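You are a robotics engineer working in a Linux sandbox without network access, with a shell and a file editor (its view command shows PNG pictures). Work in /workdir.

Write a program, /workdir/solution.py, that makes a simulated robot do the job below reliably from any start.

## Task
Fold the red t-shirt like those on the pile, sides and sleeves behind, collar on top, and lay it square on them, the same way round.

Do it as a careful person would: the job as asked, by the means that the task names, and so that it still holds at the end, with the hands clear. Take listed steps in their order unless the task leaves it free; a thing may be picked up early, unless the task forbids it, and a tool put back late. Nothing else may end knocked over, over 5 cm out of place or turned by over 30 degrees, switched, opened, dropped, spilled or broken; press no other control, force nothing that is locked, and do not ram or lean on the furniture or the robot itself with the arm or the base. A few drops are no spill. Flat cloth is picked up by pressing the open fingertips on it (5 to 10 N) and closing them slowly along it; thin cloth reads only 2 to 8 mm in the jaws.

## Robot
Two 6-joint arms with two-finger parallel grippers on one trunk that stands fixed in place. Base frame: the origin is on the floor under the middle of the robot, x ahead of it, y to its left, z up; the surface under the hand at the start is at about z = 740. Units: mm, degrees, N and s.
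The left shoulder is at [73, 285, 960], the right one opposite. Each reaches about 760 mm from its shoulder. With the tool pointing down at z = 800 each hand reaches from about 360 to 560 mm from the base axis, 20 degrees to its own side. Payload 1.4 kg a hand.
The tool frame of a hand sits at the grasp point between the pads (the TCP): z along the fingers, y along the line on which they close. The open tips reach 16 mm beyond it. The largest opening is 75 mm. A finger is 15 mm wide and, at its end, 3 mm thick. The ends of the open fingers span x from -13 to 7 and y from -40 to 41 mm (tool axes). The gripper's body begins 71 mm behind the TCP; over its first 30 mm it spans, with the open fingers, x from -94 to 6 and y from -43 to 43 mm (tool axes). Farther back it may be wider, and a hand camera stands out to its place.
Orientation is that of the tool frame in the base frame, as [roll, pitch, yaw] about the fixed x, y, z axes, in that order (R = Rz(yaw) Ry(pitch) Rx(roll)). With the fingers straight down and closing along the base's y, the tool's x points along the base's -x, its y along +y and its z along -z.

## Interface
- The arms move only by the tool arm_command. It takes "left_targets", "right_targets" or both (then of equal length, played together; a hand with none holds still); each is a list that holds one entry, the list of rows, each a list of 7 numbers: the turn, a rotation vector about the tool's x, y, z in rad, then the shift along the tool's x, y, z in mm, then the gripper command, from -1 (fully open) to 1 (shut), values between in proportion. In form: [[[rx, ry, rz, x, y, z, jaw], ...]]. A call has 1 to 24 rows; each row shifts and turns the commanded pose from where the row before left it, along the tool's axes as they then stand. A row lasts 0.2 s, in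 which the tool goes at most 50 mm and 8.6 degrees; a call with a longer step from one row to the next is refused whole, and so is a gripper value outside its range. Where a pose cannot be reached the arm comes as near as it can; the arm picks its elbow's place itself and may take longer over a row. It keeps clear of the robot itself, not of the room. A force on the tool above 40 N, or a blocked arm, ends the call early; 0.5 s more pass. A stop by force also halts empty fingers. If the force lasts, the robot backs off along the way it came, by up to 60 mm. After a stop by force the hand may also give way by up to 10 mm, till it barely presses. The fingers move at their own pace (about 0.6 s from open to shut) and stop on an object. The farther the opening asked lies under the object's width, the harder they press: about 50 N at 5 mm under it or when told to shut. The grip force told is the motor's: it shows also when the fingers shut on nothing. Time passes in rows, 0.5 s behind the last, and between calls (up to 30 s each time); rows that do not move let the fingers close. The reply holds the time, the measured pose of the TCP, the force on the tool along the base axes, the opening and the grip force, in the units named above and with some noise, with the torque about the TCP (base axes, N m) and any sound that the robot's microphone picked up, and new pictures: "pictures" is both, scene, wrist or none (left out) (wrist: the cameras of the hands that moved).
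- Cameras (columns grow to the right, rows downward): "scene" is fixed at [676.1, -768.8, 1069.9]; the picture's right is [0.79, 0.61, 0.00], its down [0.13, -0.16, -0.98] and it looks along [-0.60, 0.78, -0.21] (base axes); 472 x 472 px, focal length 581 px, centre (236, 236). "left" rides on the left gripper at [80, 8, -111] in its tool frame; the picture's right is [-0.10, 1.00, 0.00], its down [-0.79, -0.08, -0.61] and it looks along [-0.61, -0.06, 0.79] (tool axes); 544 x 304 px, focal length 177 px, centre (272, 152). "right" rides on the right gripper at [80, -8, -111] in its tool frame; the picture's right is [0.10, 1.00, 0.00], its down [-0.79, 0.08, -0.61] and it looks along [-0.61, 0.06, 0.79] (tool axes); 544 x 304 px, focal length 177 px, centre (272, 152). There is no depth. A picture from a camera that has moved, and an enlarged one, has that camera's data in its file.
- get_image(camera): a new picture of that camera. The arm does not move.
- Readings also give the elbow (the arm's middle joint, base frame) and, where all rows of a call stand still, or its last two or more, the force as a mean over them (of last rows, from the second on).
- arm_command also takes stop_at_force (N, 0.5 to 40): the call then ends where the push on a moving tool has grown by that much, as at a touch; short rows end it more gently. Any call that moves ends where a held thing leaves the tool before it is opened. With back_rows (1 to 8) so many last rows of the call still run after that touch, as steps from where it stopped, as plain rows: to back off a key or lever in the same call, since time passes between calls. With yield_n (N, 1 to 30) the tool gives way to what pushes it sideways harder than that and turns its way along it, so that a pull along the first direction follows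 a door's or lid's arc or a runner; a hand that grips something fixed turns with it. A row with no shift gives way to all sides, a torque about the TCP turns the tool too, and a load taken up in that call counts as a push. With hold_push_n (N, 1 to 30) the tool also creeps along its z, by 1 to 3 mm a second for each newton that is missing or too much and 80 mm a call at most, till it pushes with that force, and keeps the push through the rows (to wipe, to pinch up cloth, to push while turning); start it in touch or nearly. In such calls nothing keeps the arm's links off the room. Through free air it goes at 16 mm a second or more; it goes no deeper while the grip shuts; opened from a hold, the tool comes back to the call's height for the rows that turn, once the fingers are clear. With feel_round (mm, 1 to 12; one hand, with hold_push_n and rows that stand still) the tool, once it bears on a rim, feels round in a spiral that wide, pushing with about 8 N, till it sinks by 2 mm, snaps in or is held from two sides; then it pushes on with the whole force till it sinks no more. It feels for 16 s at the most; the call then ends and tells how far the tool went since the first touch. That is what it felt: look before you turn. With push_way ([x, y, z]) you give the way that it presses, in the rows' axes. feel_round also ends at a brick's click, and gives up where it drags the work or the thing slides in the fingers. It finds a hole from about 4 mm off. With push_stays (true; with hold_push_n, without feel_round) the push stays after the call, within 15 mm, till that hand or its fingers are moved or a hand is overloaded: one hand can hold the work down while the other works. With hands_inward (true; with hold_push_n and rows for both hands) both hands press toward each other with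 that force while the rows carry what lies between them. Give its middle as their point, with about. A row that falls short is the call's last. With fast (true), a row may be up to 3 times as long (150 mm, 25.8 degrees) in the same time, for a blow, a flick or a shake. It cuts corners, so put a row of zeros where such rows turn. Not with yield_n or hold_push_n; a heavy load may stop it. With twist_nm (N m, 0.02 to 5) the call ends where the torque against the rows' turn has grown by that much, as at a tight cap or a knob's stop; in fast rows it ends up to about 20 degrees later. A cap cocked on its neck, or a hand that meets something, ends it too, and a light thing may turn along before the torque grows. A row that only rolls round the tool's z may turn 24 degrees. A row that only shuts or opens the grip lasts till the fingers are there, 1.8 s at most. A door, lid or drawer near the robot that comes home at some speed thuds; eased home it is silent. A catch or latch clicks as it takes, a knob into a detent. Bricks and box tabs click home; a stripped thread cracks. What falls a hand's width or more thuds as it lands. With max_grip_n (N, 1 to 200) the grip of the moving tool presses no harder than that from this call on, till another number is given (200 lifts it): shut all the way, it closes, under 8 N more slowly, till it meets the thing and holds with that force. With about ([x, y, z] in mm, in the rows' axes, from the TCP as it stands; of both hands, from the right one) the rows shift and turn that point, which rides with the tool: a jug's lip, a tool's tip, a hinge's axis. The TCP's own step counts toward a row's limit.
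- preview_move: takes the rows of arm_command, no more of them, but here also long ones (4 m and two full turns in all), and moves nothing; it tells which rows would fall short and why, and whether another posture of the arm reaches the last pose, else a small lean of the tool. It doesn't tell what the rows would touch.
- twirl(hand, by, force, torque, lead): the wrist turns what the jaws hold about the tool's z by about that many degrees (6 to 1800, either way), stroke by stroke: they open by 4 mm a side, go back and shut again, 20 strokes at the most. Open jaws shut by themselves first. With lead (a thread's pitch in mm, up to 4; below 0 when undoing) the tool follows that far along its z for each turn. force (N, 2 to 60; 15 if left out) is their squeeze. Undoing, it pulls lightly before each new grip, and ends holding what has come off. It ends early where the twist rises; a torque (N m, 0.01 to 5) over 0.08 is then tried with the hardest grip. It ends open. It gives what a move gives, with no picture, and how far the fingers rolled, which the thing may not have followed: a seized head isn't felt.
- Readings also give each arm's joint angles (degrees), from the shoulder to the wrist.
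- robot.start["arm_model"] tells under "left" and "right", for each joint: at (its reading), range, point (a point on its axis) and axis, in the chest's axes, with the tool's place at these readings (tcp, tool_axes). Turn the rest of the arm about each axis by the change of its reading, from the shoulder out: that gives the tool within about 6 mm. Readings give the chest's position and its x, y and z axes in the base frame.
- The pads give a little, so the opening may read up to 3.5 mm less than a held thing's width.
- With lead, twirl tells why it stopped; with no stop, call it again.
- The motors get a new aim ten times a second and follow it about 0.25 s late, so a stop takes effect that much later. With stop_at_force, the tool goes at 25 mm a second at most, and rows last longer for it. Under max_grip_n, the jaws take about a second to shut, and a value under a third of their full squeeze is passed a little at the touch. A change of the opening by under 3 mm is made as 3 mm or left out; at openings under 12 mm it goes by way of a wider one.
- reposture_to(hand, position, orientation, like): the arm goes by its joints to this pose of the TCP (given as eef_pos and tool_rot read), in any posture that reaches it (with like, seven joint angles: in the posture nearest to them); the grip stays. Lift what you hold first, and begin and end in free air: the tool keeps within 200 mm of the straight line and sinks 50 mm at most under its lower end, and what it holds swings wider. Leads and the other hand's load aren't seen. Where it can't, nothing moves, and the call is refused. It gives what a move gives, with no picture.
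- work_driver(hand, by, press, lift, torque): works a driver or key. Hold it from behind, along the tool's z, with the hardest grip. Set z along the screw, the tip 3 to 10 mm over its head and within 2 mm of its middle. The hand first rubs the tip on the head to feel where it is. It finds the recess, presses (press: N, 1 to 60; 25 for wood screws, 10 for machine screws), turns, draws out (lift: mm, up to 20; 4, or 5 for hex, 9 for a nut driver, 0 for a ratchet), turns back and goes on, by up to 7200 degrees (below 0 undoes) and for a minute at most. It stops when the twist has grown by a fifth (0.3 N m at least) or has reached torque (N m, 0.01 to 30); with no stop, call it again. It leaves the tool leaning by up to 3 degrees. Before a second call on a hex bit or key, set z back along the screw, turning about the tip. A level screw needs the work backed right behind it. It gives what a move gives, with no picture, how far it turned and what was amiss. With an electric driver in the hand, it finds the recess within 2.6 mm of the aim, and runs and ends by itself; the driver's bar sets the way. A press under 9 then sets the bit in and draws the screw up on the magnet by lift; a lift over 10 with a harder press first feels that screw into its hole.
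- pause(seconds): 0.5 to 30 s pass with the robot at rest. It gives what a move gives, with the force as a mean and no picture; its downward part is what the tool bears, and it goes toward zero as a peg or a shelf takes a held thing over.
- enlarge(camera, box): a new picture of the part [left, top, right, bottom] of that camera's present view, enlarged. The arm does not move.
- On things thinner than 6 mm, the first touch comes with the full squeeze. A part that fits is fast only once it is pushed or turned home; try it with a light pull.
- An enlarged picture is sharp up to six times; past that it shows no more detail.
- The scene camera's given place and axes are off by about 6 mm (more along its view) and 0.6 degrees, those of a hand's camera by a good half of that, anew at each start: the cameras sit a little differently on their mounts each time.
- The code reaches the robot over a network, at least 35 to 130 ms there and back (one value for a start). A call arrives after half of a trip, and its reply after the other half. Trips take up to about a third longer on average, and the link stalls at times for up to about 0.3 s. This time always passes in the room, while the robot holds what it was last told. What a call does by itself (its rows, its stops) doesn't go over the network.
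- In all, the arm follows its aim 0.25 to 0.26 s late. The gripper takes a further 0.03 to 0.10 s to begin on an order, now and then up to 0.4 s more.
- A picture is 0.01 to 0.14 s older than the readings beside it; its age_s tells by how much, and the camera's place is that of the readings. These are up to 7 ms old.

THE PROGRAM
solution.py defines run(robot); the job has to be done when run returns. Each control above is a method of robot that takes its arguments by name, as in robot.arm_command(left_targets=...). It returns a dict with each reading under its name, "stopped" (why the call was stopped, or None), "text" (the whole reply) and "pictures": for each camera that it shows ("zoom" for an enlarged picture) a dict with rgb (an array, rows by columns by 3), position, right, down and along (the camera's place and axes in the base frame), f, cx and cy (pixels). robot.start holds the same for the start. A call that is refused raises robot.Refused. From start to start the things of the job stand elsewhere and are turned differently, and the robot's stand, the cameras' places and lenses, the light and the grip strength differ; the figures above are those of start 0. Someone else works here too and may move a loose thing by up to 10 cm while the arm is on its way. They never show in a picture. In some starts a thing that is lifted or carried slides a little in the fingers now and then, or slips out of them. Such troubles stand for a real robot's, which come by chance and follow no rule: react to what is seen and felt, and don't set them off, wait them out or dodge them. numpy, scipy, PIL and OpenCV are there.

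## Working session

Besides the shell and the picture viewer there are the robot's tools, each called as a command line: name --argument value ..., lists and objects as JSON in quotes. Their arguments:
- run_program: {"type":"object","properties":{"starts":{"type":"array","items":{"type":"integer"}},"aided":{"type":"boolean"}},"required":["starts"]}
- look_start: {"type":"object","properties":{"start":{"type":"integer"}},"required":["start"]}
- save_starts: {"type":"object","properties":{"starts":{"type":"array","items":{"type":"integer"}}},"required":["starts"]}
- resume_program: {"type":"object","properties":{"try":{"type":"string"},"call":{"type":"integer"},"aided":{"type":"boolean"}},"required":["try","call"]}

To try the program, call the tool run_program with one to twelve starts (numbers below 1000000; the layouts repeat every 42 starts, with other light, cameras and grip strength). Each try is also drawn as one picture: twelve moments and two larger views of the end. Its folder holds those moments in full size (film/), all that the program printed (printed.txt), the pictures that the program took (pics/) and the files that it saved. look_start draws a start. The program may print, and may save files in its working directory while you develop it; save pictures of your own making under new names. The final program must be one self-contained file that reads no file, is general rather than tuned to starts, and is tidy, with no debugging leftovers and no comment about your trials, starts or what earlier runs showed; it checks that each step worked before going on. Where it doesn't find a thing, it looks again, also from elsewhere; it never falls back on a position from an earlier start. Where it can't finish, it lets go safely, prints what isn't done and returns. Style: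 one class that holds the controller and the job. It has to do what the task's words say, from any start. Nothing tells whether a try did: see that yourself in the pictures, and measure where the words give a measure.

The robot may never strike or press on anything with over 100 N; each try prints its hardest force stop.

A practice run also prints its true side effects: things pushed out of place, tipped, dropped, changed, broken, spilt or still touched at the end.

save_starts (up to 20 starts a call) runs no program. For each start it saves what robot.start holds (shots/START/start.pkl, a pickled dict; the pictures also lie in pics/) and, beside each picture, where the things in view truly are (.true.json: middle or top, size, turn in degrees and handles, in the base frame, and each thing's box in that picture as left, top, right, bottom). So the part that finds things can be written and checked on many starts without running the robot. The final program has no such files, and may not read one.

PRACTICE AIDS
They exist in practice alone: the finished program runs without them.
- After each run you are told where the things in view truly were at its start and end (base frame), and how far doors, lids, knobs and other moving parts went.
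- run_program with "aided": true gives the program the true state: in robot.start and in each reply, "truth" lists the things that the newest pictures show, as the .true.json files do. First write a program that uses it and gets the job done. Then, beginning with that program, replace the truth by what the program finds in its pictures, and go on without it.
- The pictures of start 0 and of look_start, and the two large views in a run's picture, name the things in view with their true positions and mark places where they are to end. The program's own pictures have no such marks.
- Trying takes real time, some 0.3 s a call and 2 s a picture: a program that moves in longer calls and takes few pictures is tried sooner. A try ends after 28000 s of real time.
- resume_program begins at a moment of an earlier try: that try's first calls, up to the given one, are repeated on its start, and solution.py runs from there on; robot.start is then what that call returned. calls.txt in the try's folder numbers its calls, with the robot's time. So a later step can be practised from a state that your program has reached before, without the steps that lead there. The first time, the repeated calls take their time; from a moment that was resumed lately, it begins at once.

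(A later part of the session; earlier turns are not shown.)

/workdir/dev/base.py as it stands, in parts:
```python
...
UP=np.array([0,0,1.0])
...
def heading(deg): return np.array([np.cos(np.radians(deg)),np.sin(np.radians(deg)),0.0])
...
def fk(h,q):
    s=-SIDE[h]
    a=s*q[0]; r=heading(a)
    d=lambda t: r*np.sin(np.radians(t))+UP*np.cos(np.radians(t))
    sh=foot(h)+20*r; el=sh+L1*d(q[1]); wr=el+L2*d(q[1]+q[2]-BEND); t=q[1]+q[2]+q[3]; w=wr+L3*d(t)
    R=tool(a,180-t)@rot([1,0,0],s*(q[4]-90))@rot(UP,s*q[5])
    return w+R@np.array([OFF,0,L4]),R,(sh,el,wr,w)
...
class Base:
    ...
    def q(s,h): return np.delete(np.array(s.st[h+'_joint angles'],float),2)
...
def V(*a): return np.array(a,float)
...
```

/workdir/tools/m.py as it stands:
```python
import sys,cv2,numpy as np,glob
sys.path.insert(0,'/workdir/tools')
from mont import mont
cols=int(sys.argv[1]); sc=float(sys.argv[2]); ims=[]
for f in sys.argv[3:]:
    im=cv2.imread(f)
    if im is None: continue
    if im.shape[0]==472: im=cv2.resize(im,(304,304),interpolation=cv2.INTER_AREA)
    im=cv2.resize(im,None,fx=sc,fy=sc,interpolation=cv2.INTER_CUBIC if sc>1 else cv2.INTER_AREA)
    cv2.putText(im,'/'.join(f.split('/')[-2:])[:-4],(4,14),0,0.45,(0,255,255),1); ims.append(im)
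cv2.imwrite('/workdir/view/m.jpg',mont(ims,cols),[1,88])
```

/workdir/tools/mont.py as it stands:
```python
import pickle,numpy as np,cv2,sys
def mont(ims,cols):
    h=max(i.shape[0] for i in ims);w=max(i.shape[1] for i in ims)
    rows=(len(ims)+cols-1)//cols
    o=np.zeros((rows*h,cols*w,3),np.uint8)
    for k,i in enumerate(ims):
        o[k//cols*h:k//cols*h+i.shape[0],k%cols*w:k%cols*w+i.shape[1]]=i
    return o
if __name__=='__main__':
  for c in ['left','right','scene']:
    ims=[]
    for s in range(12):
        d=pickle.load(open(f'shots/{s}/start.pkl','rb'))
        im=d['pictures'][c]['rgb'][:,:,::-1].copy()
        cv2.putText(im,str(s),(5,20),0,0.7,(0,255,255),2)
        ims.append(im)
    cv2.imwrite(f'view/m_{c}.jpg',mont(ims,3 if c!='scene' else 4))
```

run_program --starts '[60,61,62,63,64,65,66,67,68,69,70,71]' --aided true

```text
start 60: the program ran to its end; ended at 67 s after 45 calls; force stops 0; side effects: none; picture: runs/011_start60/film.png
truly, at the start (base frame, mm): red t-shirt middle [435.0, -262.0, 776.0], its own corners (two of the hem, then the upper outer ends) [[429.0, -183.0, 745.0], [438.0, -255.0, 745.0], [337.0, -312.0, 745.0], [511.0, -206.0, 745.0]], the middle of its top edge [412.0, -346.0, 749.0], 20% lying open; shirt basket middle [425.0, -259.0, 780.0], turned -179.0 degrees; folded red t-shirt middle [346.0, 3.0, 771.0], turned -88.0 degrees; folded red t-shirt middle [357.0, 8.0, 750.0], turned -91.0 degrees
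truly, at the end (base frame, mm): red t-shirt middle [346.0, -366.0, 748.0], its own corners (two of the hem, then the upper outer ends) [[509.0, -188.0, 743.0], [552.0, -486.0, 745.0], [257.0, -562.0, 741.0], [272.0, -141.0, 741.0]], the middle of its top edge [369.0, -379.0, 746.0], 66% lying open; folded red t-shirt middle [346.0, 3.0, 771.0], turned -88.0 degrees; folded red t-shirt middle [357.0, 8.0, 750.0], turned -91.0 degrees; shirt basket middle [350.0, -853.0, 780.0], turned 171.0 degrees

start 61: the program ran to its end; ended at 74 s after 46 calls; force stops 0; side effects: none; picture: runs/011_start61/film.png
truly, at the start (base frame, mm): red t-shirt middle [417.0, -305.0, 776.0], its own corners (two of the hem, then the upper outer ends) [[399.0, -228.0, 745.0], [419.0, -298.0, 745.0], [329.0, -371.0, 745.0], [483.0, -237.0, 745.0]], the middle of its top edge [409.0, -392.0, 749.0], 20% lying open; folded red t-shirt middle [359.0, 11.0, 771.0], turned -89.0 degrees; folded red t-shirt middle [369.0, 15.0, 750.0], turned -92.0 degrees; shirt basket middle [408.0, -304.0, 780.0], turned -170.0 degrees
truly, at the end (base frame, mm): red t-shirt middle [322.0, -343.0, 752.0], its own corners (two of the hem, then the upper outer ends) [[464.0, -179.0, 742.0], [476.0, -482.0, 742.0], [252.0, -547.0, 757.0], [280.0, -124.0, 741.0]], the middle of its top edge [352.0, -342.0, 746.0], 53% lying open; folded red t-shirt middle [359.0, 11.0, 771.0], turned -89.0 degrees; folded red t-shirt middle [369.0, 15.0, 750.0], turned -92.0 degrees; shirt basket middle [349.0, -856.0, 780.0], turned 171.0 degrees

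start 62: the program ran to its end; ended at 77 s after 45 calls; force stops 0; side effects: none; picture: runs/011_start62/film.png
truly, at the start (base frame, mm): red t-shirt middle [422.0, -310.0, 776.0], its own corners (two of the hem, then the upper outer ends) [[395.0, -235.0, 745.0], [423.0, -302.0, 745.0], [341.0, -384.0, 745.0], [480.0, -236.0, 745.0]], the middle of its top edge [422.0, -397.0, 749.0], 21% lying open; folded red t-shirt middle [338.0, 2.0, 771.0], turned -90.0 degrees; folded red t-shirt middle [348.0, 5.0, 750.0], turned -92.0 degrees; shirt basket middle [412.0, -309.0, 780.0], turned -164.0 degrees
truly, at the end (base frame, mm): red t-shirt middle [295.0, -346.0, 751.0], its own corners (two of the hem, then the upper outer ends) [[314.0, -138.0, 742.0], [459.0, -403.0, 750.0], [259.0, -543.0, 741.0], [259.0, -131.0, 741.0]], the middle of its top edge [388.0, -355.0, 746.0], 47% lying open; folded red t-shirt middle [338.0, 2.0, 771.0], turned -90.0 degrees; folded red t-shirt middle [348.0, 5.0, 750.0], turned -92.0 degrees; shirt basket middle [352.0, -848.0, 780.0], turned 171.0 degrees

start 63: the program ran to its end; ended at 82 s after 46 calls; force stops 0; side effects: none; picture: runs/011_start63/film.png
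truly, at the start (base frame, mm): red t-shirt middle [408.0, -347.0, 776.0], its own corners (two of the hem, then the upper outer ends) [[414.0, -268.0, 745.0], [412.0, -340.0, 745.0], [304.0, -383.0, 745.0], [491.0, -302.0, 745.0]], the middle of its top edge [374.0, -427.0, 749.0], 21% lying open; folded red t-shirt middle [364.0, -70.0, 771.0], turned -84.0 degrees; folded red t-shirt middle [376.0, -61.0, 750.0], turned -86.0 degrees; shirt basket middle [399.0, -343.0, 780.0], turned 173.0 degrees
truly, at the end (base frame, mm): red t-shirt middle [356.0, -507.0, 746.0], its own corners (two of the hem, then the upper outer ends) [[544.0, -356.0, 751.0], [539.0, -676.0, 742.0], [275.0, -724.0, 741.0], [285.0, -271.0, 755.0]], the middle of its top edge [352.0, -490.0, 746.0], 69% lying open; folded red t-shirt middle [364.0, -70.0, 771.0], turned -84.0 degrees; folded red t-shirt middle [376.0, -61.0, 750.0], turned -86.0 degrees

start 64: the program ran to its end; ended at 76 s after 46 calls; force stops 0; side effects: none; picture: runs/011_start64/film.png
truly, at the start (base frame, mm): red t-shirt middle [415.0, -337.0, 776.0], its own corners (two of the hem, then the upper outer ends) [[428.0, -259.0, 745.0], [420.0, -331.0, 745.0], [309.0, -364.0, 745.0], [502.0, -300.0, 745.0]], the middle of its top edge [374.0, -414.0, 749.0], 21% lying open; folded red t-shirt middle [343.0, -64.0, 771.0], turned -85.0 degrees; folded red t-shirt middle [355.0, -57.0, 750.0], turned -88.0 degrees; shirt basket middle [407.0, -332.0, 780.0], turned 167.0 degrees
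truly, at the end (base frame, mm): red t-shirt middle [325.0, -456.0, 750.0], its own corners (two of the hem, then the upper outer ends) [[479.0, -317.0, 744.0], [482.0, -605.0, 751.0], [318.0, -684.0, 741.0], [303.0, -224.0, 741.0]], the middle of its top edge [298.0, -464.0, 746.0], 56% lying open; folded red t-shirt middle [343.0, -64.0, 771.0], turned -85.0 degrees; folded red t-shirt middle [355.0, -57.0, 750.0], turned -88.0 degrees; shirt basket middle [351.0, -856.0, 780.0], turned 173.0 degrees

start 65: the program ran to its end; ended at 69 s after 45 calls; force stops 0; side effects: none; picture: runs/011_start65/film.png
truly, at the start (base frame, mm): red t-shirt middle [466.0, -315.0, 776.0], its own corners (two of the hem, then the upper outer ends) [[434.0, -243.0, 745.0], [467.0, -307.0, 745.0], [392.0, -396.0, 745.0], [519.0, -237.0, 745.0]], the middle of its top edge [474.0, -402.0, 749.0], 20% lying open; folded red t-shirt middle [347.0, -7.0, 771.0], turned -92.0 degrees; folded red t-shirt middle [357.0, -6.0, 750.0], turned -95.0 degrees; shirt basket middle [456.0, -316.0, 780.0], turned -159.0 degrees
truly, at the end (base frame, mm): red t-shirt middle [351.0, -374.0, 749.0], its own corners (two of the hem, then the upper outer ends) [[508.0, -204.0, 742.0], [479.0, -510.0, 742.0], [262.0, -575.0, 741.0], [282.0, -151.0, 741.0]], the middle of its top edge [365.0, -390.0, 746.0], 60% lying open; folded red t-shirt middle [347.0, -7.0, 771.0], turned -92.0 degrees; folded red t-shirt middle [357.0, -6.0, 750.0], turned -95.0 degrees; shirt basket middle [350.0, -855.0, 780.0], turned 173.0 degrees

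start 66: the program ran to its end; ended at 73 s after 45 calls; force stops 0; side effects: none; picture: runs/011_start66/film.png
truly, at the start (base frame, mm): red t-shirt middle [423.0, -358.0, 776.0], its own corners (two of the hem, then the upper outer ends) [[403.0, -281.0, 745.0], [425.0, -351.0, 745.0], [335.0, -425.0, 745.0], [488.0, -290.0, 745.0]], the middle of its top edge [415.0, -446.0, 749.0], 20% lying open; shirt basket middle [413.0, -357.0, 780.0], turned -169.0 degrees; folded red t-shirt middle [356.0, -27.0, 771.0], turned -93.0 degrees; folded red t-shirt middle [366.0, -27.0, 750.0], turned -95.0 degrees
truly, at the end (base frame, mm): red t-shirt middle [343.0, -397.0, 748.0], its own corners (two of the hem, then the upper outer ends) [[509.0, -223.0, 742.0], [515.0, -517.0, 747.0], [248.0, -618.0, 744.0], [287.0, -171.0, 741.0]], the middle of its top edge [363.0, -412.0, 746.0], 64% lying open; folded red t-shirt middle [356.0, -27.0, 771.0], turned -93.0 degrees; folded red t-shirt middle [366.0, -27.0, 750.0], turned -95.0 degrees; shirt basket middle [346.0, -854.0, 780.0], turned 172.0 degrees

start 67: the program ran to its end; ended at 66 s after 45 calls; force stops 0; side effects: none; picture: runs/011_start67/film.png
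truly, at the start (base frame, mm): red t-shirt middle [429.0, -285.0, 776.0], its own corners (two of the hem, then the upper outer ends) [[410.0, -208.0, 745.0], [431.0, -277.0, 745.0], [342.0, -352.0, 745.0], [494.0, -216.0, 745.0]], the middle of its top edge [422.0, -372.0, 749.0], 20% lying open; folded red t-shirt middle [359.0, -10.0, 771.0], turned -84.0 degrees; folded red t-shirt middle [371.0, -1.0, 750.0], turned -86.0 degrees; shirt basket middle [419.0, -283.0, 780.0], turned -169.0 degrees
truly, at the end (base frame, mm): red t-shirt middle [307.0, -430.0, 759.0], its own corners (two of the hem, then the upper outer ends) [[381.0, -407.0, 742.0], [272.0, -557.0, 762.0], [287.0, -581.0, 763.0], [301.0, -180.0, 751.0]], the middle of its top edge [328.0, -384.0, 746.0], 26% lying open; folded red t-shirt middle [359.0, -10.0, 771.0], turned -84.0 degrees; folded red t-shirt middle [371.0, -1.0, 750.0], turned -86.0 degrees; shirt basket middle [342.0, -852.0, 780.0], turned 169.0 degrees

start 68: the program ran to its end; ended at 79 s after 46 calls; force stops 0; side effects: none; picture: runs/011_start68/film.png
truly, at the start (base frame, mm): red t-shirt middle [434.0, -309.0, 776.0], its own corners (two of the hem, then the upper outer ends) [[451.0, -231.0, 745.0], [439.0, -303.0, 745.0], [326.0, -330.0, 745.0], [523.0, -276.0, 745.0]], the middle of its top edge [389.0, -384.0, 749.0], 21% lying open; folded red t-shirt middle [361.0, -14.0, 771.0], turned -87.0 degrees; folded red t-shirt middle [372.0, -8.0, 750.0], turned -89.0 degrees; shirt basket middle [426.0, -303.0, 780.0], turned 164.0 degrees
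truly, at the end (base frame, mm): red t-shirt middle [328.0, -390.0, 746.0], its own corners (two of the hem, then the upper outer ends) [[503.0, -247.0, 742.0], [452.0, -546.0, 742.0], [249.0, -589.0, 741.0], [293.0, -169.0, 741.0]], the middle of its top edge [390.0, -398.0, 746.0], 63% lying open; folded red t-shirt middle [361.0, -14.0, 771.0], turned -87.0 degrees; folded red t-shirt middle [372.0, -8.0, 750.0], turned -89.0 degrees; shirt basket middle [353.0, -854.0, 780.0], turned 172.0 degrees

start 69: the program ran to its end; ended at 28 s after 18 calls; force stops 0; side effects: party tee is still touched; picture: runs/011_start69/film.png
truly, at the start (base frame, mm): red t-shirt middle [459.0, -307.0, 776.0], its own corners (two of the hem, then the upper outer ends) [[445.0, -229.0, 745.0], [462.0, -300.0, 745.0], [367.0, -368.0, 745.0], [529.0, -243.0, 745.0]], the middle of its top edge [446.0, -394.0, 749.0], 21% lying open; folded red t-shirt middle [357.0, -8.0, 771.0], turned -100.0 degrees; folded red t-shirt middle [366.0, -11.0, 750.0], turned -102.0 degrees; shirt basket middle [449.0, -305.0, 780.0], turned -173.0 degrees
truly, at the end (base frame, mm): red t-shirt middle [458.0, -185.0, 1178.0], its own corners (two of the hem, then the upper outer ends) [[441.0, -263.0, 973.0], [505.0, -218.0, 1126.0], [457.0, -192.0, 1362.0], [480.0, -146.0, 973.0]], the middle of its top edge [484.0, -236.0, 1192.0], 9% lying open; shirt basket middle [449.0, -307.0, 780.0], turned -173.0 degrees; folded red t-shirt middle [357.0, -8.0, 771.0], turned -100.0 degrees

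start 70: the program ran to its end; ended at 46 s after 34 calls; force stops 2, the hardest at 40 N; side effects: none; picture: runs/011_start70/film.png
truly, at the start (base frame, mm): red t-shirt middle [435.0, -354.0, 776.0], its own corners (two of the hem, then the upper outer ends) [[423.0, -276.0, 745.0], [438.0, -347.0, 745.0], [341.0, -412.0, 745.0], [507.0, -293.0, 745.0]], the middle of its top edge [419.0, -440.0, 749.0], 21% lying open; shirt basket middle [425.0, -352.0, 780.0], turned -175.0 degrees; folded red t-shirt middle [350.0, -20.0, 771.0], turned -92.0 degrees; folded red t-shirt middle [360.0, -19.0, 750.0], turned -94.0 degrees
truly, at the end (base frame, mm): red t-shirt middle [387.0, -850.0, 773.0], its own corners (two of the hem, then the upper outer ends) [[340.0, -828.0, 746.0], [387.0, -875.0, 749.0], [295.0, -875.0, 745.0], [479.0, -813.0, 745.0]], the middle of its top edge [352.0, -913.0, 745.0], 20% lying open; shirt basket middle [356.0, -850.0, 780.0], turned 173.0 degrees

start 71: the program ran to its end; ended at 28 s after 18 calls; force stops 0; side effects: party tee is still touched; picture: runs/011_start71/film.png
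truly, at the start (base frame, mm): red t-shirt middle [398.0, -322.0, 776.0], its own corners (two of the hem, then the upper outer ends) [[391.0, -243.0, 745.0], [401.0, -315.0, 745.0], [301.0, -375.0, 745.0], [473.0, -265.0, 745.0]], the middle of its top edge [377.0, -407.0, 749.0], 21% lying open; folded red t-shirt middle [372.0, -17.0, 771.0], turned -86.0 degrees; folded red t-shirt middle [385.0, -10.0, 750.0], turned -89.0 degrees; shirt basket middle [388.0, -319.0, 780.0], turned -178.0 degrees
truly, at the end (base frame, mm): red t-shirt middle [485.0, -191.0, 1180.0], its own corners (two of the hem, then the upper outer ends) [[519.0, -243.0, 977.0], [534.0, -212.0, 1132.0], [470.0, -190.0, 1338.0], [526.0, -213.0, 988.0]], the middle of its top edge [521.0, -243.0, 1196.0], 8% lying open; shirt basket middle [388.0, -320.0, 780.0], turned -178.0 degrees; folded red t-shirt middle [372.0, -17.0, 771.0], turned -86.0 degrees; folded red t-shirt middle [385.0, -10.0, 750.0], turned -89.0 degrees
```

```bash
cd /workdir; python3 tools/m.py 3 1 runs/011_start6{0..8}/t0z.png; for s in 60 63 67 69 70; do echo == $s; grep -v "^t0\|^{" runs/011_start$s/log.txt | cut -c1-170; done
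```

```text
== 60
above right t 8.5 p [353.0, -325.9, 771.2] r [-180.0, 0.7, -178.6] F [-0.4, 0.4, 2.4] op 44.4 g 0.0
shut right t 10.7 p [353.0, -326.3, 760.6] r [-180.0, 0.8, -178.7] F [-0.5, 0.5, 7.2] op 2.8 g 52.8
up right t 14.6 p [453.4, -202.3, 1367.5] r [170.5, 88.2, -175.1] F [-1.0, -0.7, -2.4] op 2.8 g 52.9
corner [501.0, -147.0, 973.0]
at left t 21.8 p [492.1, -143.4, 982.1] r [48.8, 89.9, 3.1] F [-0.7, 1.1, -0.7] op 54.8 g 0.1
shut left t 23.8 p [493.5, -142.3, 980.6] r [-160.9, 89.6, 153.5] F [-0.9, 0.9, -0.7] op 3.2 g 53.3
basket right t 31.9 p [425.7, -145.7, 809.1] r [-180.0, 20.0, -178.9] F [0.8, 1.8, 2.0] op 3.6 g 52.9
aside right t 35.6 p [366.5, -740.2, 812.4] r [-179.5, 20.3, 171.4] F [-2.6, 5.1, 2.3] op 3.6 g 53.2
corner [533.0, -38.0, 1057.0]
at right t 46.1 p [527.2, -36.2, 1065.2] r [35.8, 89.7, 65.2] F [-1.5, 0.0, 0.1] op 55.0 g 0.1
shut right t 47.3 p [527.0, -35.0, 1064.9] r [63.2, 89.6, 92.6] F [-0.7, -0.2, 0.4] op 3.2 g 53.0
  stopped: stopped in row 10 (right hand): the force on the tool changed by as much as was asked; the commanded pose now lies on the row's line, as far along as the tool 
spread left t 53.9 p [423.9, -84.6, 1230.5] r [-179.1, 80.5, 132.8] F [-0.2, -1.8, 1.0] op 3.2 g 53.6
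spread right t 53.9 p [433.7, -476.8, 1231.0] r [-179.7, 79.5, 168.3] F [1.3, 1.7, -1.1] op 3.2 g 52.3
w 384.3227370418391
down left t 57.9 p [276.5, -142.9, 781.3] r [179.8, 20.9, 116.7] F [1.4, -1.6, -0.7] op 3.2 g 53.3
down right t 57.9 p [260.5, -527.0, 774.7] r [179.8, 19.5, 130.1] F [1.2, -1.2, -0.7] op 3.2 g 53.3
== 63
above right t 8.5 p [315.2, -397.5, 767.9] r [-180.0, 0.2, 173.0] F [0.3, 0.5, 1.4] op 44.5 g 0.0
shut right t 15.7 p [314.9, -396.8, 760.5] r [179.6, -0.1, 172.9] F [-0.7, 1.2, 7.4] op 4.9 g 7.9
shut again right t 16.6 p [314.9, -396.8, 760.5] r [179.6, -0.1, 172.9] F [0.3, -0.4, 7.8] op 4.9 g 8.0
up right t 20.4 p [450.5, -200.2, 1369.0] r [169.0, 88.6, -175.9] F [-0.8, 0.7, -1.4] op 4.7 g 7.0
corner [508.0, -175.0, 966.0]
at left t 28.1 p [502.9, -163.7, 977.7] r [9.1, 89.8, -37.2] F [-1.4, 1.6, 0.2] op 55.4 g 0.0
shut left t 29.7 p [502.4, -164.4, 975.8] r [-137.1, 89.8, 176.7] F [-0.2, 0.7, 0.1] op 2.6 g 60.1
basket right t 38.4 p [414.2, -229.0, 805.2] r [-179.7, 20.0, 173.5] F [-0.3, -0.7, 0.1] op 3.6 g 60.3
aside right t 41.6 p [362.0, -747.6, 810.8] r [-178.1, 19.2, 171.7] F [-1.0, 4.0, 1.0] op 3.6 g 60.2
corner [446.0, -69.0, 1110.0]
at right t 53.0 p [440.9, -65.2, 1120.8] r [-2.0, 89.4, 29.8] F [-0.8, -0.4, -0.9] op 55.1 g 0.0
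shut right t 58.8 p [442.0, -65.5, 1118.8] r [-8.1, 89.8, 23.6] F [0.3, 0.0, -0.1] op 2.6 g 21.1
spread left t 67.7 p [429.6, -147.2, 1236.9] r [179.5, 80.9, 129.0] F [-0.9, -1.6, -0.6] op 2.6 g 59.7
spread right t 67.7 p [432.0, -622.9, 1228.0] r [176.8, 79.7, 151.5] F [0.2, 2.0, 0.1] op 2.6 g 19.9
w 467.78930210756107
down left t 71.9 p [272.4, -227.6, 782.0] r [-179.7, 22.8, 112.7] F [1.0, -3.0, -0.5] op 2.3 g 60.5
down right t 71.9 p [257.0, -678.5, 771.8] r [179.7, 17.4, 116.7] F [-0.1, 1.8, 0.1] op 2.6 g 20.1
== 67
above right t 6.5 p [359.8, -363.4, 773.3] r [179.9, 0.8, -169.1] F [-0.2, 0.1, 0.9] op 44.5 g 0.0
shut right t 9.3 p [358.1, -363.0, 760.8] r [179.8, 0.4, -169.6] F [-1.1, 0.4, 8.3] op 2.9 g 53.0
up right t 13.0 p [452.7, -199.2, 1370.3] r [178.8, 88.6, -166.5] F [-0.3, 0.8, 0.3] op 2.9 g 53.6
corner [528.0, -146.0, 968.0]
at left t 20.2 p [522.3, -142.9, 980.8] r [84.4, 89.8, 40.9] F [-1.2, 2.0, -0.7] op 54.7 g 0.1
shut left t 21.5 p [522.7, -142.8, 980.4] r [64.0, 89.8, 20.5] F [-0.5, 0.4, -0.6] op 2.6 g 52.3
basket right t 29.7 p [398.4, -171.9, 808.0] r [-179.6, 20.3, -168.4] F [0.6, 0.4, 0.2] op 3.8 g 53.0
aside right t 33.5 p [359.2, -746.8, 811.9] r [-178.0, 19.9, 171.7] F [-1.2, 2.6, 3.2] op 3.8 g 53.1
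corner [527.0, -29.0, 1035.0]
at right t 44.0 p [520.8, -44.0, 1045.3] r [-18.0, 89.3, 11.0] F [-0.7, 0.0, 0.0] op 55.0 g 0.0
shut right t 45.2 p [521.8, -44.1, 1044.1] r [-4.0, 89.7, 24.9] F [-0.3, -0.3, 0.3] op 2.2 g 52.8
  stopped: stopped in row 13 (right hand): the force on the tool changed by as much as was asked; the commanded pose now lies on the row's line, as far along as the tool 
spread left t 53.1 p [420.5, -93.4, 1236.3] r [-178.7, 81.2, 132.7] F [0.6, -1.6, 0.6] op 2.6 g 53.2
spread right t 53.1 p [437.3, -514.4, 1228.2] r [177.4, 79.4, 163.7] F [-0.3, 1.2, -0.5] op 2.2 g 53.0
w 413.4129210169047
down left t 57.5 p [275.8, -158.7, 781.8] r [-179.8, 22.1, 115.8] F [0.1, -0.3, -0.4] op 2.6 g 53.2
down right t 57.5 p [257.9, -562.2, 776.7] r [179.6, 18.7, 125.4] F [-0.5, 0.9, 0.0] op 2.2 g 53.1
== 69
above right t 8.1 p [378.5, -379.9, 770.1] r [-180.0, -0.2, -173.2] F [-0.2, 0.1, 2.1] op 44.7 g 0.1
shut right t 10.9 p [377.5, -377.5, 761.2] r [179.3, -0.5, -173.3] F [-1.1, 0.6, 7.7] op 3.3 g 55.8
up right t 14.7 p [448.8, -198.0, 1364.6] r [176.4, 88.5, -169.2] F [-0.2, -0.4, -3.0] op 3.3 g 55.9
corner [435.0, -265.0, 974.0]
at left t 22.3 p [442.4, -238.2, 982.8] r [16.4, 89.6, -38.4] F [-1.2, 1.8, 0.8] op 54.9 g 0.0
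shut left t 28.0 p [442.1, -239.1, 982.5] r [14.7, 89.7, -40.0] F [-0.3, 0.0, 0.1] op 0.0 g 0.9
== 70
above right t 6.0 p [357.7, -425.4, 773.1] r [-180.0, 0.3, -174.9] F [0.1, 1.1, 0.5] op 44.6 g 0.1
shut right t 8.9 p [357.1, -426.1, 761.1] r [-180.0, 0.4, -175.1] F [0.4, 0.4, 7.5] op 2.9 g 58.2
up right t 12.7 p [448.1, -202.1, 1367.4] r [151.8, 88.4, 166.4] F [-0.3, 0.3, -1.2] op 2.9 g 58.2
corner [447.0, -249.0, 970.0]
at left t 20.1 p [432.1, -229.7, 978.4] r [-9.0, 89.5, -63.8] F [-2.0, 1.2, 1.2] op 54.7 g 0.0
shut left t 21.4 p [432.9, -229.4, 976.1] r [-42.0, 89.6, -96.7] F [-1.0, -0.5, 1.3] op 1.1 g 58.5
  stopped: stopped in row 5 (left hand): the held thing left the tool; the commanded pose is now the measured one
basket right t 29.7 p [417.9, -236.2, 807.8] r [179.5, 20.3, -175.4] F [0.1, -0.6, -0.5] op 3.6 g 58.4
aside right t 32.9 p [375.1, -738.8, 813.0] r [178.7, 21.9, 171.8] F [-2.0, 4.3, 0.9] op 3.6 g 58.5
  stopped: stopped in row 21 (right hand): the force on the tool passed its limit at 40 N (the readings are from after the stop); the commanded pose is now the measured o
  stopped: stopped in row 2 (right hand): the force on the tool passed its limit at 40 N (the readings are from after the stop); the commanded pose is now the measured on
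corner [387.0, -875.0, 749.0]
at right t 44.8 p [421.9, -711.6, 832.9] r [-104.1, 78.1, -155.6] F [-0.4, -0.7, 1.2] op 54.7 g 0.1
shut right t 46.1 p [422.1, -711.5, 833.3] r [-103.5, 78.2, -155.1] F [-0.4, 0.0, 0.1] op 0.0 g 44.3
```

View /workdir/view/m.jpg

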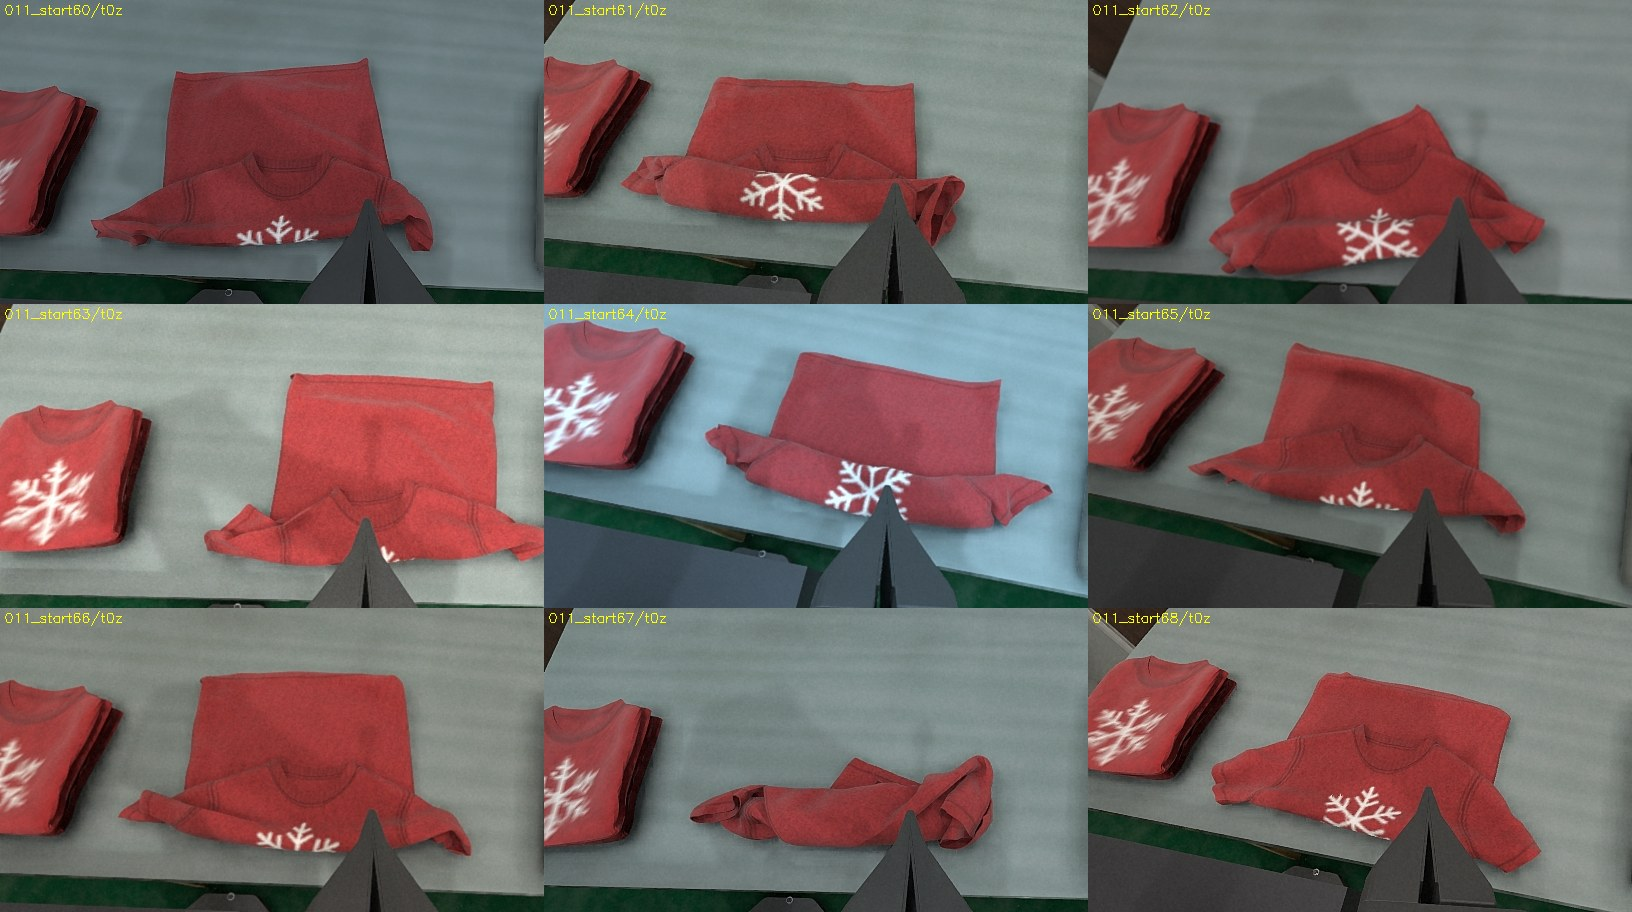

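```bash
cd /workdir
python3 tools/m.py 6 0.55 runs/010_start56/cal_right_{00..25}.png runs/010_start56/cal_left_{00..09}.png; python3 -c "
import pickle
c=pickle.load(open('runs/010_start56/cal_right_03.pkl','rb')); print({k:v for k,v in c.items() if k not in('rgb','state')}); print(c['state']['truth'])"
```

```text
{'position': array([ 179.5, -241.9, 1096.8]), 'right': array([-0.0614,  0.9972,  0.0444]), 'down': array([ 0.4809, -0.0095,  0.8768]), 'along': array([ 0.8746,  0.0752, -0.4789]), 'f': 177.0, 'cx': 272.0, 'cy': 152.0, 'age_s': 0.023, 'cam': 'right'}
[{'name': 'red t-shirt', 'centre': [423.0, -359.0, 776.0], 'corners': [[302.0, -397.0, 752.0], [371.0, -454.0, 746.0], [528.0, -296.0, 747.0], [481.0, -261.0, 748.0]], 'top_z': 855.0, 'own_corners': [[425.0, -280.0, 745.0], [427.0, -352.0, 745.0], [321.0, -401.0, 745.0], [504.0, -310.0, 745.0]], 'lies_open': 0.21, 'neck': [393.0, -441.0, 749.0]}, {'name': 'shirt basket', 'centre': [414.0, -355.0, 780.0], 'size': [300.0, 230.0, 80.0], 'yaw': 176.0, 'tilt': 0, 'foot_top_z': [740.0, 820.0]}, {'name': 'folded red t-shirt', 'centre': [362.0, -44.0, 771.0], 'size': [189.0, 229.0, 21.0], 'yaw': -96.0, 'tilt': 0, 'foot_top_z': [761.0, 782.0]}, {'name': 'folded red t-shirt', 'centre': [372.0, -46.0, 750.0], 'size': [189.0, 229.0, 21.0], 'yaw': -99.0, 'tilt': 0, 'foot_top_z': [738.0, 762.0]}]
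```

View /workdir/view/m.jpg

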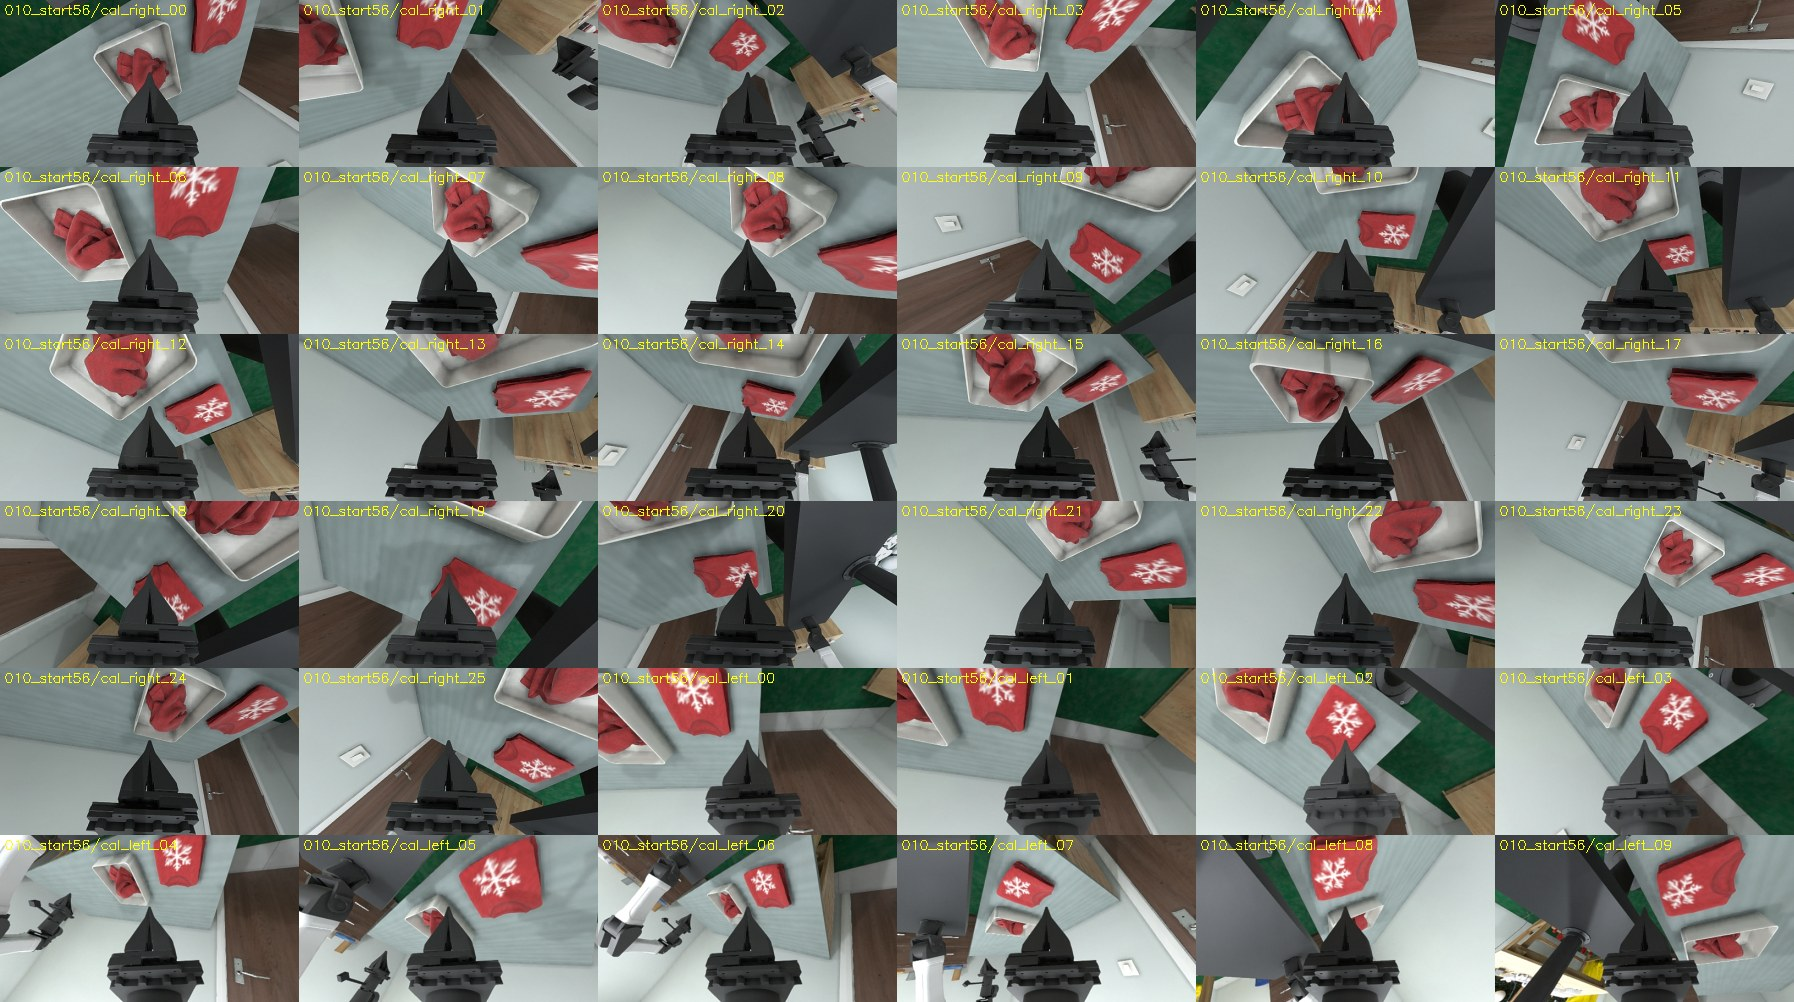

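```bash
mkdir -p /workdir/tools && cd /workdir && cat > tools/cal.py <<'E'
import sys; sys.path.insert(0,'/workdir/dev')
from base import *
import glob
from scipy.optimize import least_squares
def proj(c,P):
    D=np.asarray(P,float)-c['position']; d=D@c['along']
    return np.stack([c['cx']+c['f']*(D@c['right'])/d,c['cy']+c['f']*(D@c['down'])/d],-1)
def rect(c,o,u,n,s,z):
    g=(np.arange(n)-n/2+.5)*s; A,B=np.meshgrid(-g,-g,indexing='ij'); v=np.cross(UP,u)
    P=V(o[0],o[1],z)+A[...,None]*u+B[...,None]*v; uv=proj(c,P).astype('f4')-.5
    return cv2.remap(c['rgb'],uv[...,0],uv[...,1],cv2.INTER_LINEAR),P
def white(im):
    f=im.astype('f4')+1; red=(f[...,0]/f[...,1]>1.5).astype('u1')
    n,l,st,_=cv2.connectedComponentsWithStats(red)
    if n<2: return None
    m=(l==1+np.argmax(st[1:,4])).astype('u1'); cs,_=cv2.findContours(m,cv2.RETR_EXTERNAL,cv2.CHAIN_APPROX_NONE); F=np.zeros_like(m); cv2.drawContours(F,cs,-1,1,-1)
    F=cv2.erode(F,np.ones((3,3)))
    g=f[...,1]; base=np.median(g[m>0]); return np.clip((g-base*1.3)/base,0,1.5)*F
out={}
tmpl=None
for s in (56,57,58,59):
  for h in ('left','right'):
    obs=[]
    for f in sorted(glob.glob(f'runs/010_start{s}/cal_{h}_*.pkl')):
        c=pickle.load(open(f,'rb')); T=[t for t in c['state']['truth'] if t['name'].startswith('folded') and t['centre'][2]>760]
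        if not T: continue
        T=T[0]; u=heading(T['yaw']+90); im,P=rect(c,T['centre'],u,200,2.0,782); w=white(im)
        if w is None or (w>.5).sum()<700: continue
        obs.append((f,c,T,w.astype('f4'),P))
    out[s,h]=obs
f,c,T,w,P=[o for o in out[56,'left'] if o[0].endswith('02.pkl')][0]
cy,cx=np.array(np.nonzero(w>.5)).mean(1); print('flake',P[int(cy),int(cx)]-T['centre'])
tm=cv2.GaussianBlur(cv2.getRectSubPix(w,(80,80),(cx,cy)),(0,0),1.0); res={}
for k,obs in out.items():
    L=[]
    for f,c,T,w,P in obs:
        y,x=np.array(np.nonzero(w>.5)).mean(1); M=np.array([[1,0,x-39.5],[0,1,y-39.5]],'f4')
        try:
            cc,M=cv2.findTransformECC(cv2.GaussianBlur(tm,(0,0),2),cv2.GaussianBlur(w,(0,0),2.2),M,cv2.MOTION_AFFINE)
            cc,M=cv2.findTransformECC(tm,cv2.GaussianBlur(w,(0,0),1.0),M,cv2.MOTION_AFFINE)
        except cv2.error: continue
        if cc<.88: continue
        pts=np.array([[39.5+a,39.5+b] for a,b in((0,0),(20,0),(-20,0),(0,20),(0,-20))]); q=pts@M[:,:2].T+M[:,2]
        u=heading(T['yaw']+90); v=np.cross(UP,u); W=V(*T['centre'][:2],782)-(q[:,1:2]-99.5)*2*u-(q[:,0:1]-99.5)*2*v
        c=dict(c); c.pop('rgb'); L.append((f,c,T,proj(c,W),W))
    res[k]=L; E=np.array([l[4][0,:2]-l[2]['centre'][:2] for l in L]); print(k,len(L),E.mean(0),E.std(0))
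pickle.dump(res,open('/tmp/cal.pkl','wb'))
E
python3 tools/cal.py
cat > tools/cal2.py <<'E'
import sys; sys.path.insert(0,'/workdir/dev')
from base import *
from scipy.optimize import least_squares
res=pickle.load(open('/tmp/cal.pkl','rb'))
loc=np.array([(0,0),(0,-40),(0,40),(-40,0),(40,0)],float)
def cam(h,c,dq,dm,dr):
    st=c['state']; q=np.delete(np.array(st[h+'_joint angles'],float),2)
    p0,R0,_=fk(h,q); p1,R1,_=fk(h,q+dq); A=np.array([c['right'],c['down'],c['along']])
    return p1+R1@(R0.T@(c['position']-p0)+dm),(R1@Rot.from_rotvec(np.radians(dr)).as_matrix()@R0.T@A.T).T
for mode in ('mount','joints','both'):
  print(mode)
  for (s,h),L in res.items():
    def r(x):
        out=[]
        for f,c,T,uv,W in L:
            u=heading(T['yaw']+90+x[14]); v=np.cross(UP,u); P=V(*T['centre'][:2],782)+(loc[:,:1]*(1+x[15]/100)+x[12])*u+(loc[:,1:]*(1+x[16]/100)+x[13])*v
            p,A=cam(h,c,x[:6],x[6:9],x[9:12]); X=(P-p)@A.T
            out.append((177*X[:,:2]/X[:,2:]+[272,152]-uv).ravel()/2)
        w=np.r_[np.full(6,3 if mode!='mount' else .001),np.full(3,6 if mode!='joints' else .001),np.full(3,{'mount':4,'joints':.001,'both':.4}[mode]),30,3,3,5,5]
        return np.r_[np.concatenate(out),x/w]
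    o=least_squares(r,np.zeros(17)); e=o.fun[:-17]*2
    print(s,h,'rms px %.2f (raw %.1f)'%(e.std(),(r(np.r_[np.zeros(12),-35,0,0,0,0])[:-17]*2).std()),o.x[:6],o.x[6:9],o.x[9:12],o.x[12:])
E
python3 tools/cal2.py
```

```text
flake [-54.2  10.7  11. ]
(56, 'left') 21 [-52.   13.5] [3.9 3.4]
(56, 'right') 13 [-45.5  19.3] [7.9 2.7]
(57, 'left') 12 [-35.7 -27.4] [15.3 11.8]
(57, 'right') 16 [-36.3  22.7] [3.2 5.1]
(58, 'left') 13 [-36.1 -20.7] [ 9.5 11. ]
(58, 'right') 11 [-46.9  14.4] [6.6 5.3]
(59, 'left') 15 [-49.   14.2] [ 7.4 10.7]
(59, 'right') 13 [-49.8  -8.9] [2.3 5.4]
mount
56 left rms px 0.94 (raw 6.5) [ 0. -0. -0. -0.  0.  0.] [ 5.8 -3.5 -7.2] [-0.5 -1.  -0.4] [-52.8   6.8   0.2   2.6   1.9]
56 right rms px 1.44 (raw 6.1) [-0.  0.  0.  0.  0. -0.] [-15.3  -6.4  -8.4] [-0.1  2.5 -2.6] [-56.1   5.    0.6   4.4   4.5]
57 left rms px 1.39 (raw 11.6) [-0.  0.  0.  0.  0. -0.] [-14.4  17.6 -11.8] [0.4 3.6 6.4] [-44.8 -19.4   1.2   6.9   7.7]
57 right rms px 1.00 (raw 7.6) [-0.  0.  0.  0.  0. -0.] [-6.7 -9.6 -0.4] [-1.2 -0.2 -4.7] [-56.9  12.4   2.3   0.1   6.5]
58 left rms px 1.82 (raw 7.2) [-0.  0.  0.  0. -0. -0.] [ 6.9 19.5  4.2] [3.  0.1 3.2] [-52.7  -8.   -0.3   5.9   7.1]
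58 right rms px 2.45 (raw 6.9) [-0.  0.  0.  0.  0. -0.] [-10.2 -13.4  -1.5] [-0.7  0.8 -2.4] [-47.4  15.3   0.6   6.8   8. ]
59 left rms px 1.53 (raw 7.5) [ 0. -0. -0. -0. -0.  0.] [  8.  -10.7  -1.2] [-0.7 -1.6 -3.7] [-49.3   8.9   1.2   3.    2.2]
59 right rms px 0.63 (raw 5.9) [-0.  0.  0.  0. -0. -0.] [ 6.  -2.5  5.5] [-1.1 -0.9  0.7] [-49.9   0.9   0.2   2.    3.6]
joints
56 left rms px 1.03 (raw 6.5) [ 0.1 -1.6  0.2 -0.2  0.2  0.3] [ 0. -0. -0.] [0. 0. 0.] [-46.5   0.4   0.2   2.9   2.4]
56 right rms px 0.83 (raw 6.1) [ 0.4 -0.3 -1.1  2.1  1.6 -1.2] [-0.  0. -0.] [-0. -0. -0.] [-56.1  -0.7   0.    4.    4.5]
57 left rms px 0.74 (raw 11.6) [ 0.4  0.5 -0.2  3.8  0.6 -5.7] [ 0.  0. -0.] [-0.  0. -0.] [-66.5   0.5   1.    2.1   2.1]
57 right rms px 0.42 (raw 7.6) [ 2.7 -1.8 -0.5  3.2  2.4 -1.6] [ 0.  0. -0.] [-0.  0. -0.] [-62.5  -1.6   2.   -0.3   1.8]
58 left rms px 0.73 (raw 7.2) [ 0.7  0.1  0.2  2.7 -0.7 -3.3] [ 0. -0.  0.] [0. 0. 0.] [-68.3   1.3  -1.    4.2   2.2]
58 right rms px 1.00 (raw 6.9) [-0.2 -1.6 -0.   2.8  2.2 -0.4] [-0. -0. -0.] [-0. -0.  0.] [-57.7  -0.2  -1.    6.5   6.5]
59 left rms px 0.99 (raw 7.5) [-1.4 -0.6  0.1 -1.2 -1.4  3.4] [0. 0. 0.] [-0.  0. -0.] [-41.   -0.2   2.3   3.8   3. ]
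59 right rms px 0.52 (raw 5.9) [-0.5  0.6 -1.4  1.6 -0.3 -0. ] [0. 0. 0.] [-0.  0. -0.] [-49.7  -0.3   0.2   2.7   3.4]
both
56 left rms px 0.43 (raw 6.5) [ 0.3 -1.1  0.2 -0.9  0.5  0.4] [ 5.   0.2 -6.8] [ 0.1 -0.2 -0. ] [-46.5   0.4   0.2   4.5   4. ]
56 right rms px 0.60 (raw 6.1) [ 1.   0.3 -1.2  2.   2.1 -0.8] [-1.2  3.4 -1.1] [ 0.1 -0.1 -0. ] [-58.4  -0.8  -0.    3.2   3.4]
57 left rms px 0.42 (raw 11.6) [ 0.3  0.4  0.2  3.1  0.6 -5.6] [ 1.9  1.3 -5.1] [ 0.  -0.   0.1] [-64.5   0.5   1.1   3.7   3.5]
57 right rms px 0.30 (raw 7.6) [ 1.6 -1.1 -0.6  2.8  2.3 -1.8] [ 1.   0.1 -5.9] [-0.1 -0.  -0. ] [-60.6  -1.3   1.3   0.8   3.1]
58 left rms px 0.42 (raw 7.2) [ 0.5  0.1 -0.4  3.  -0.4 -3.1] [ 2.1 -2.3  2.8] [ 0.1 -0.   0.1] [-67.1   1.2  -0.7   4.    2.2]
58 right rms px 0.41 (raw 6.9) [ 0.3 -0.2 -0.2  2.7  2.5 -0.7] [-3.5  0.  -0.4] [ 0.1 -0.4 -0. ] [-58.9  -0.4  -0.3   4.8   4.6]
59 left rms px 0.55 (raw 7.5) [-1.3 -1.1  0.5 -1.2 -1.7  3. ] [0.1 1.1 0.1] [-0.3  0.1 -0.1] [-42.4  -0.1   1.7   4.1   3.2]
59 right rms px 0.45 (raw 5.9) [-0.6  0.3 -1.2  1.4 -0.2  0.3] [1.4 0.3 0.4] [-0.1 -0.1  0. ] [-49.4  -0.3  -0.1   2.7   3.7]
```

```bash
cd /workdir
python3 - <<'E'
import pickle,numpy as np,cv2,sys
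sys.path.insert(0,'tools'); from mont import mont
ims=[]
for s in range(60,72):
    c=pickle.load(open(f'runs/011_start{s}/hz.pkl','rb')); T=[t for t in c['state']['truth'] if t['name']=='red t-shirt'][0]
    # upright virtual view
    a=np.array([470,-200,1130.])-c['position']; a/=np.linalg.norm(a); r=np.cross(a,[0,0,1]); r/=np.linalg.norm(r); d=np.cross(a,r)
    U,W=np.meshgrid(np.arange(-130,130),np.arange(-230,230)); D=a*400+U[...,None]*r+W[...,None]*d; z=D@c['along']
    im=cv2.remap(c['rgb'],(c['cx']+c['f']*(D@c['right'])/z).astype('f4'),(c['cy']+c['f']*(D@c['down'])/z).astype('f4'),cv2.INTER_LINEAR)[:,:,::-1].copy()
    for i,p in enumerate(T['own_corners']):
        D=np.array(p)-c['position']; cv2.putText(im,str(i),(int(130+400*(D@r)/(D@a)),int(230+400*(D@d)/(D@a))),0,.6,(0,255,255),2)
    cv2.putText(im,str(s),(4,16),0,.6,(255,0,0),2); ims.append(im); print(s,T['own_corners'],c['position'].round())
cv2.imwrite('view/m.jpg',mont(ims,6))
E
```

```text
60 [[489.0, -242.0, 968.0], [524.0, -219.0, 1128.0], [461.0, -211.0, 1365.0], [491.0, -143.0, 973.0]] [ 300.  200. 1100.]
61 [[468.0, -244.0, 961.0], [517.0, -214.0, 1119.0], [466.0, -200.0, 1358.0], [503.0, -155.0, 967.0]] [ 301.  201. 1100.]
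62 [[470.0, -243.0, 949.0], [514.0, -225.0, 1105.0], [473.0, -196.0, 1337.0], [508.0, -173.0, 956.0]] [ 302.  201. 1099.]
63 [[420.0, -227.0, 959.0], [507.0, -251.0, 1119.0], [471.0, -197.0, 1343.0], [500.0, -157.0, 966.0]] [ 301.  202. 1100.]
64 [[446.0, -234.0, 972.0], [507.0, -215.0, 1127.0], [460.0, -203.0, 1365.0], [502.0, -151.0, 976.0]] [ 300.  200. 1098.]
65 [[436.0, -231.0, 974.0], [475.0, -239.0, 1130.0], [460.0, -200.0, 1365.0], [492.0, -123.0, 982.0]] [ 300.  202. 1099.]
66 [[439.0, -242.0, 973.0], [508.0, -219.0, 1128.0], [462.0, -203.0, 1362.0], [503.0, -165.0, 980.0]] [ 301.  200. 1099.]
67 [[440.0, -237.0, 959.0], [484.0, -247.0, 1117.0], [471.0, -198.0, 1349.0], [520.0, -140.0, 967.0]] [ 303.  200. 1102.]
68 [[414.0, -190.0, 949.0], [454.0, -233.0, 1103.0], [465.0, -191.0, 1354.0], [531.0, -182.0, 957.0]] [ 301.  204. 1099.]
69 [[441.0, -235.0, 969.0], [495.0, -222.0, 1125.0], [457.0, -192.0, 1361.0], [490.0, -126.0, 976.0]] [ 302.  200. 1099.]
70 [[428.0, -218.0, 965.0], [482.0, -239.0, 1121.0], [459.0, -192.0, 1356.0], [508.0, -166.0, 969.0]] [ 301.  200. 1099.]
71 [[490.0, -221.0, 971.0], [525.0, -200.0, 1128.0], [470.0, -190.0, 1338.0], [489.0, -156.0, 977.0]] [ 301.  201. 1102.]
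```

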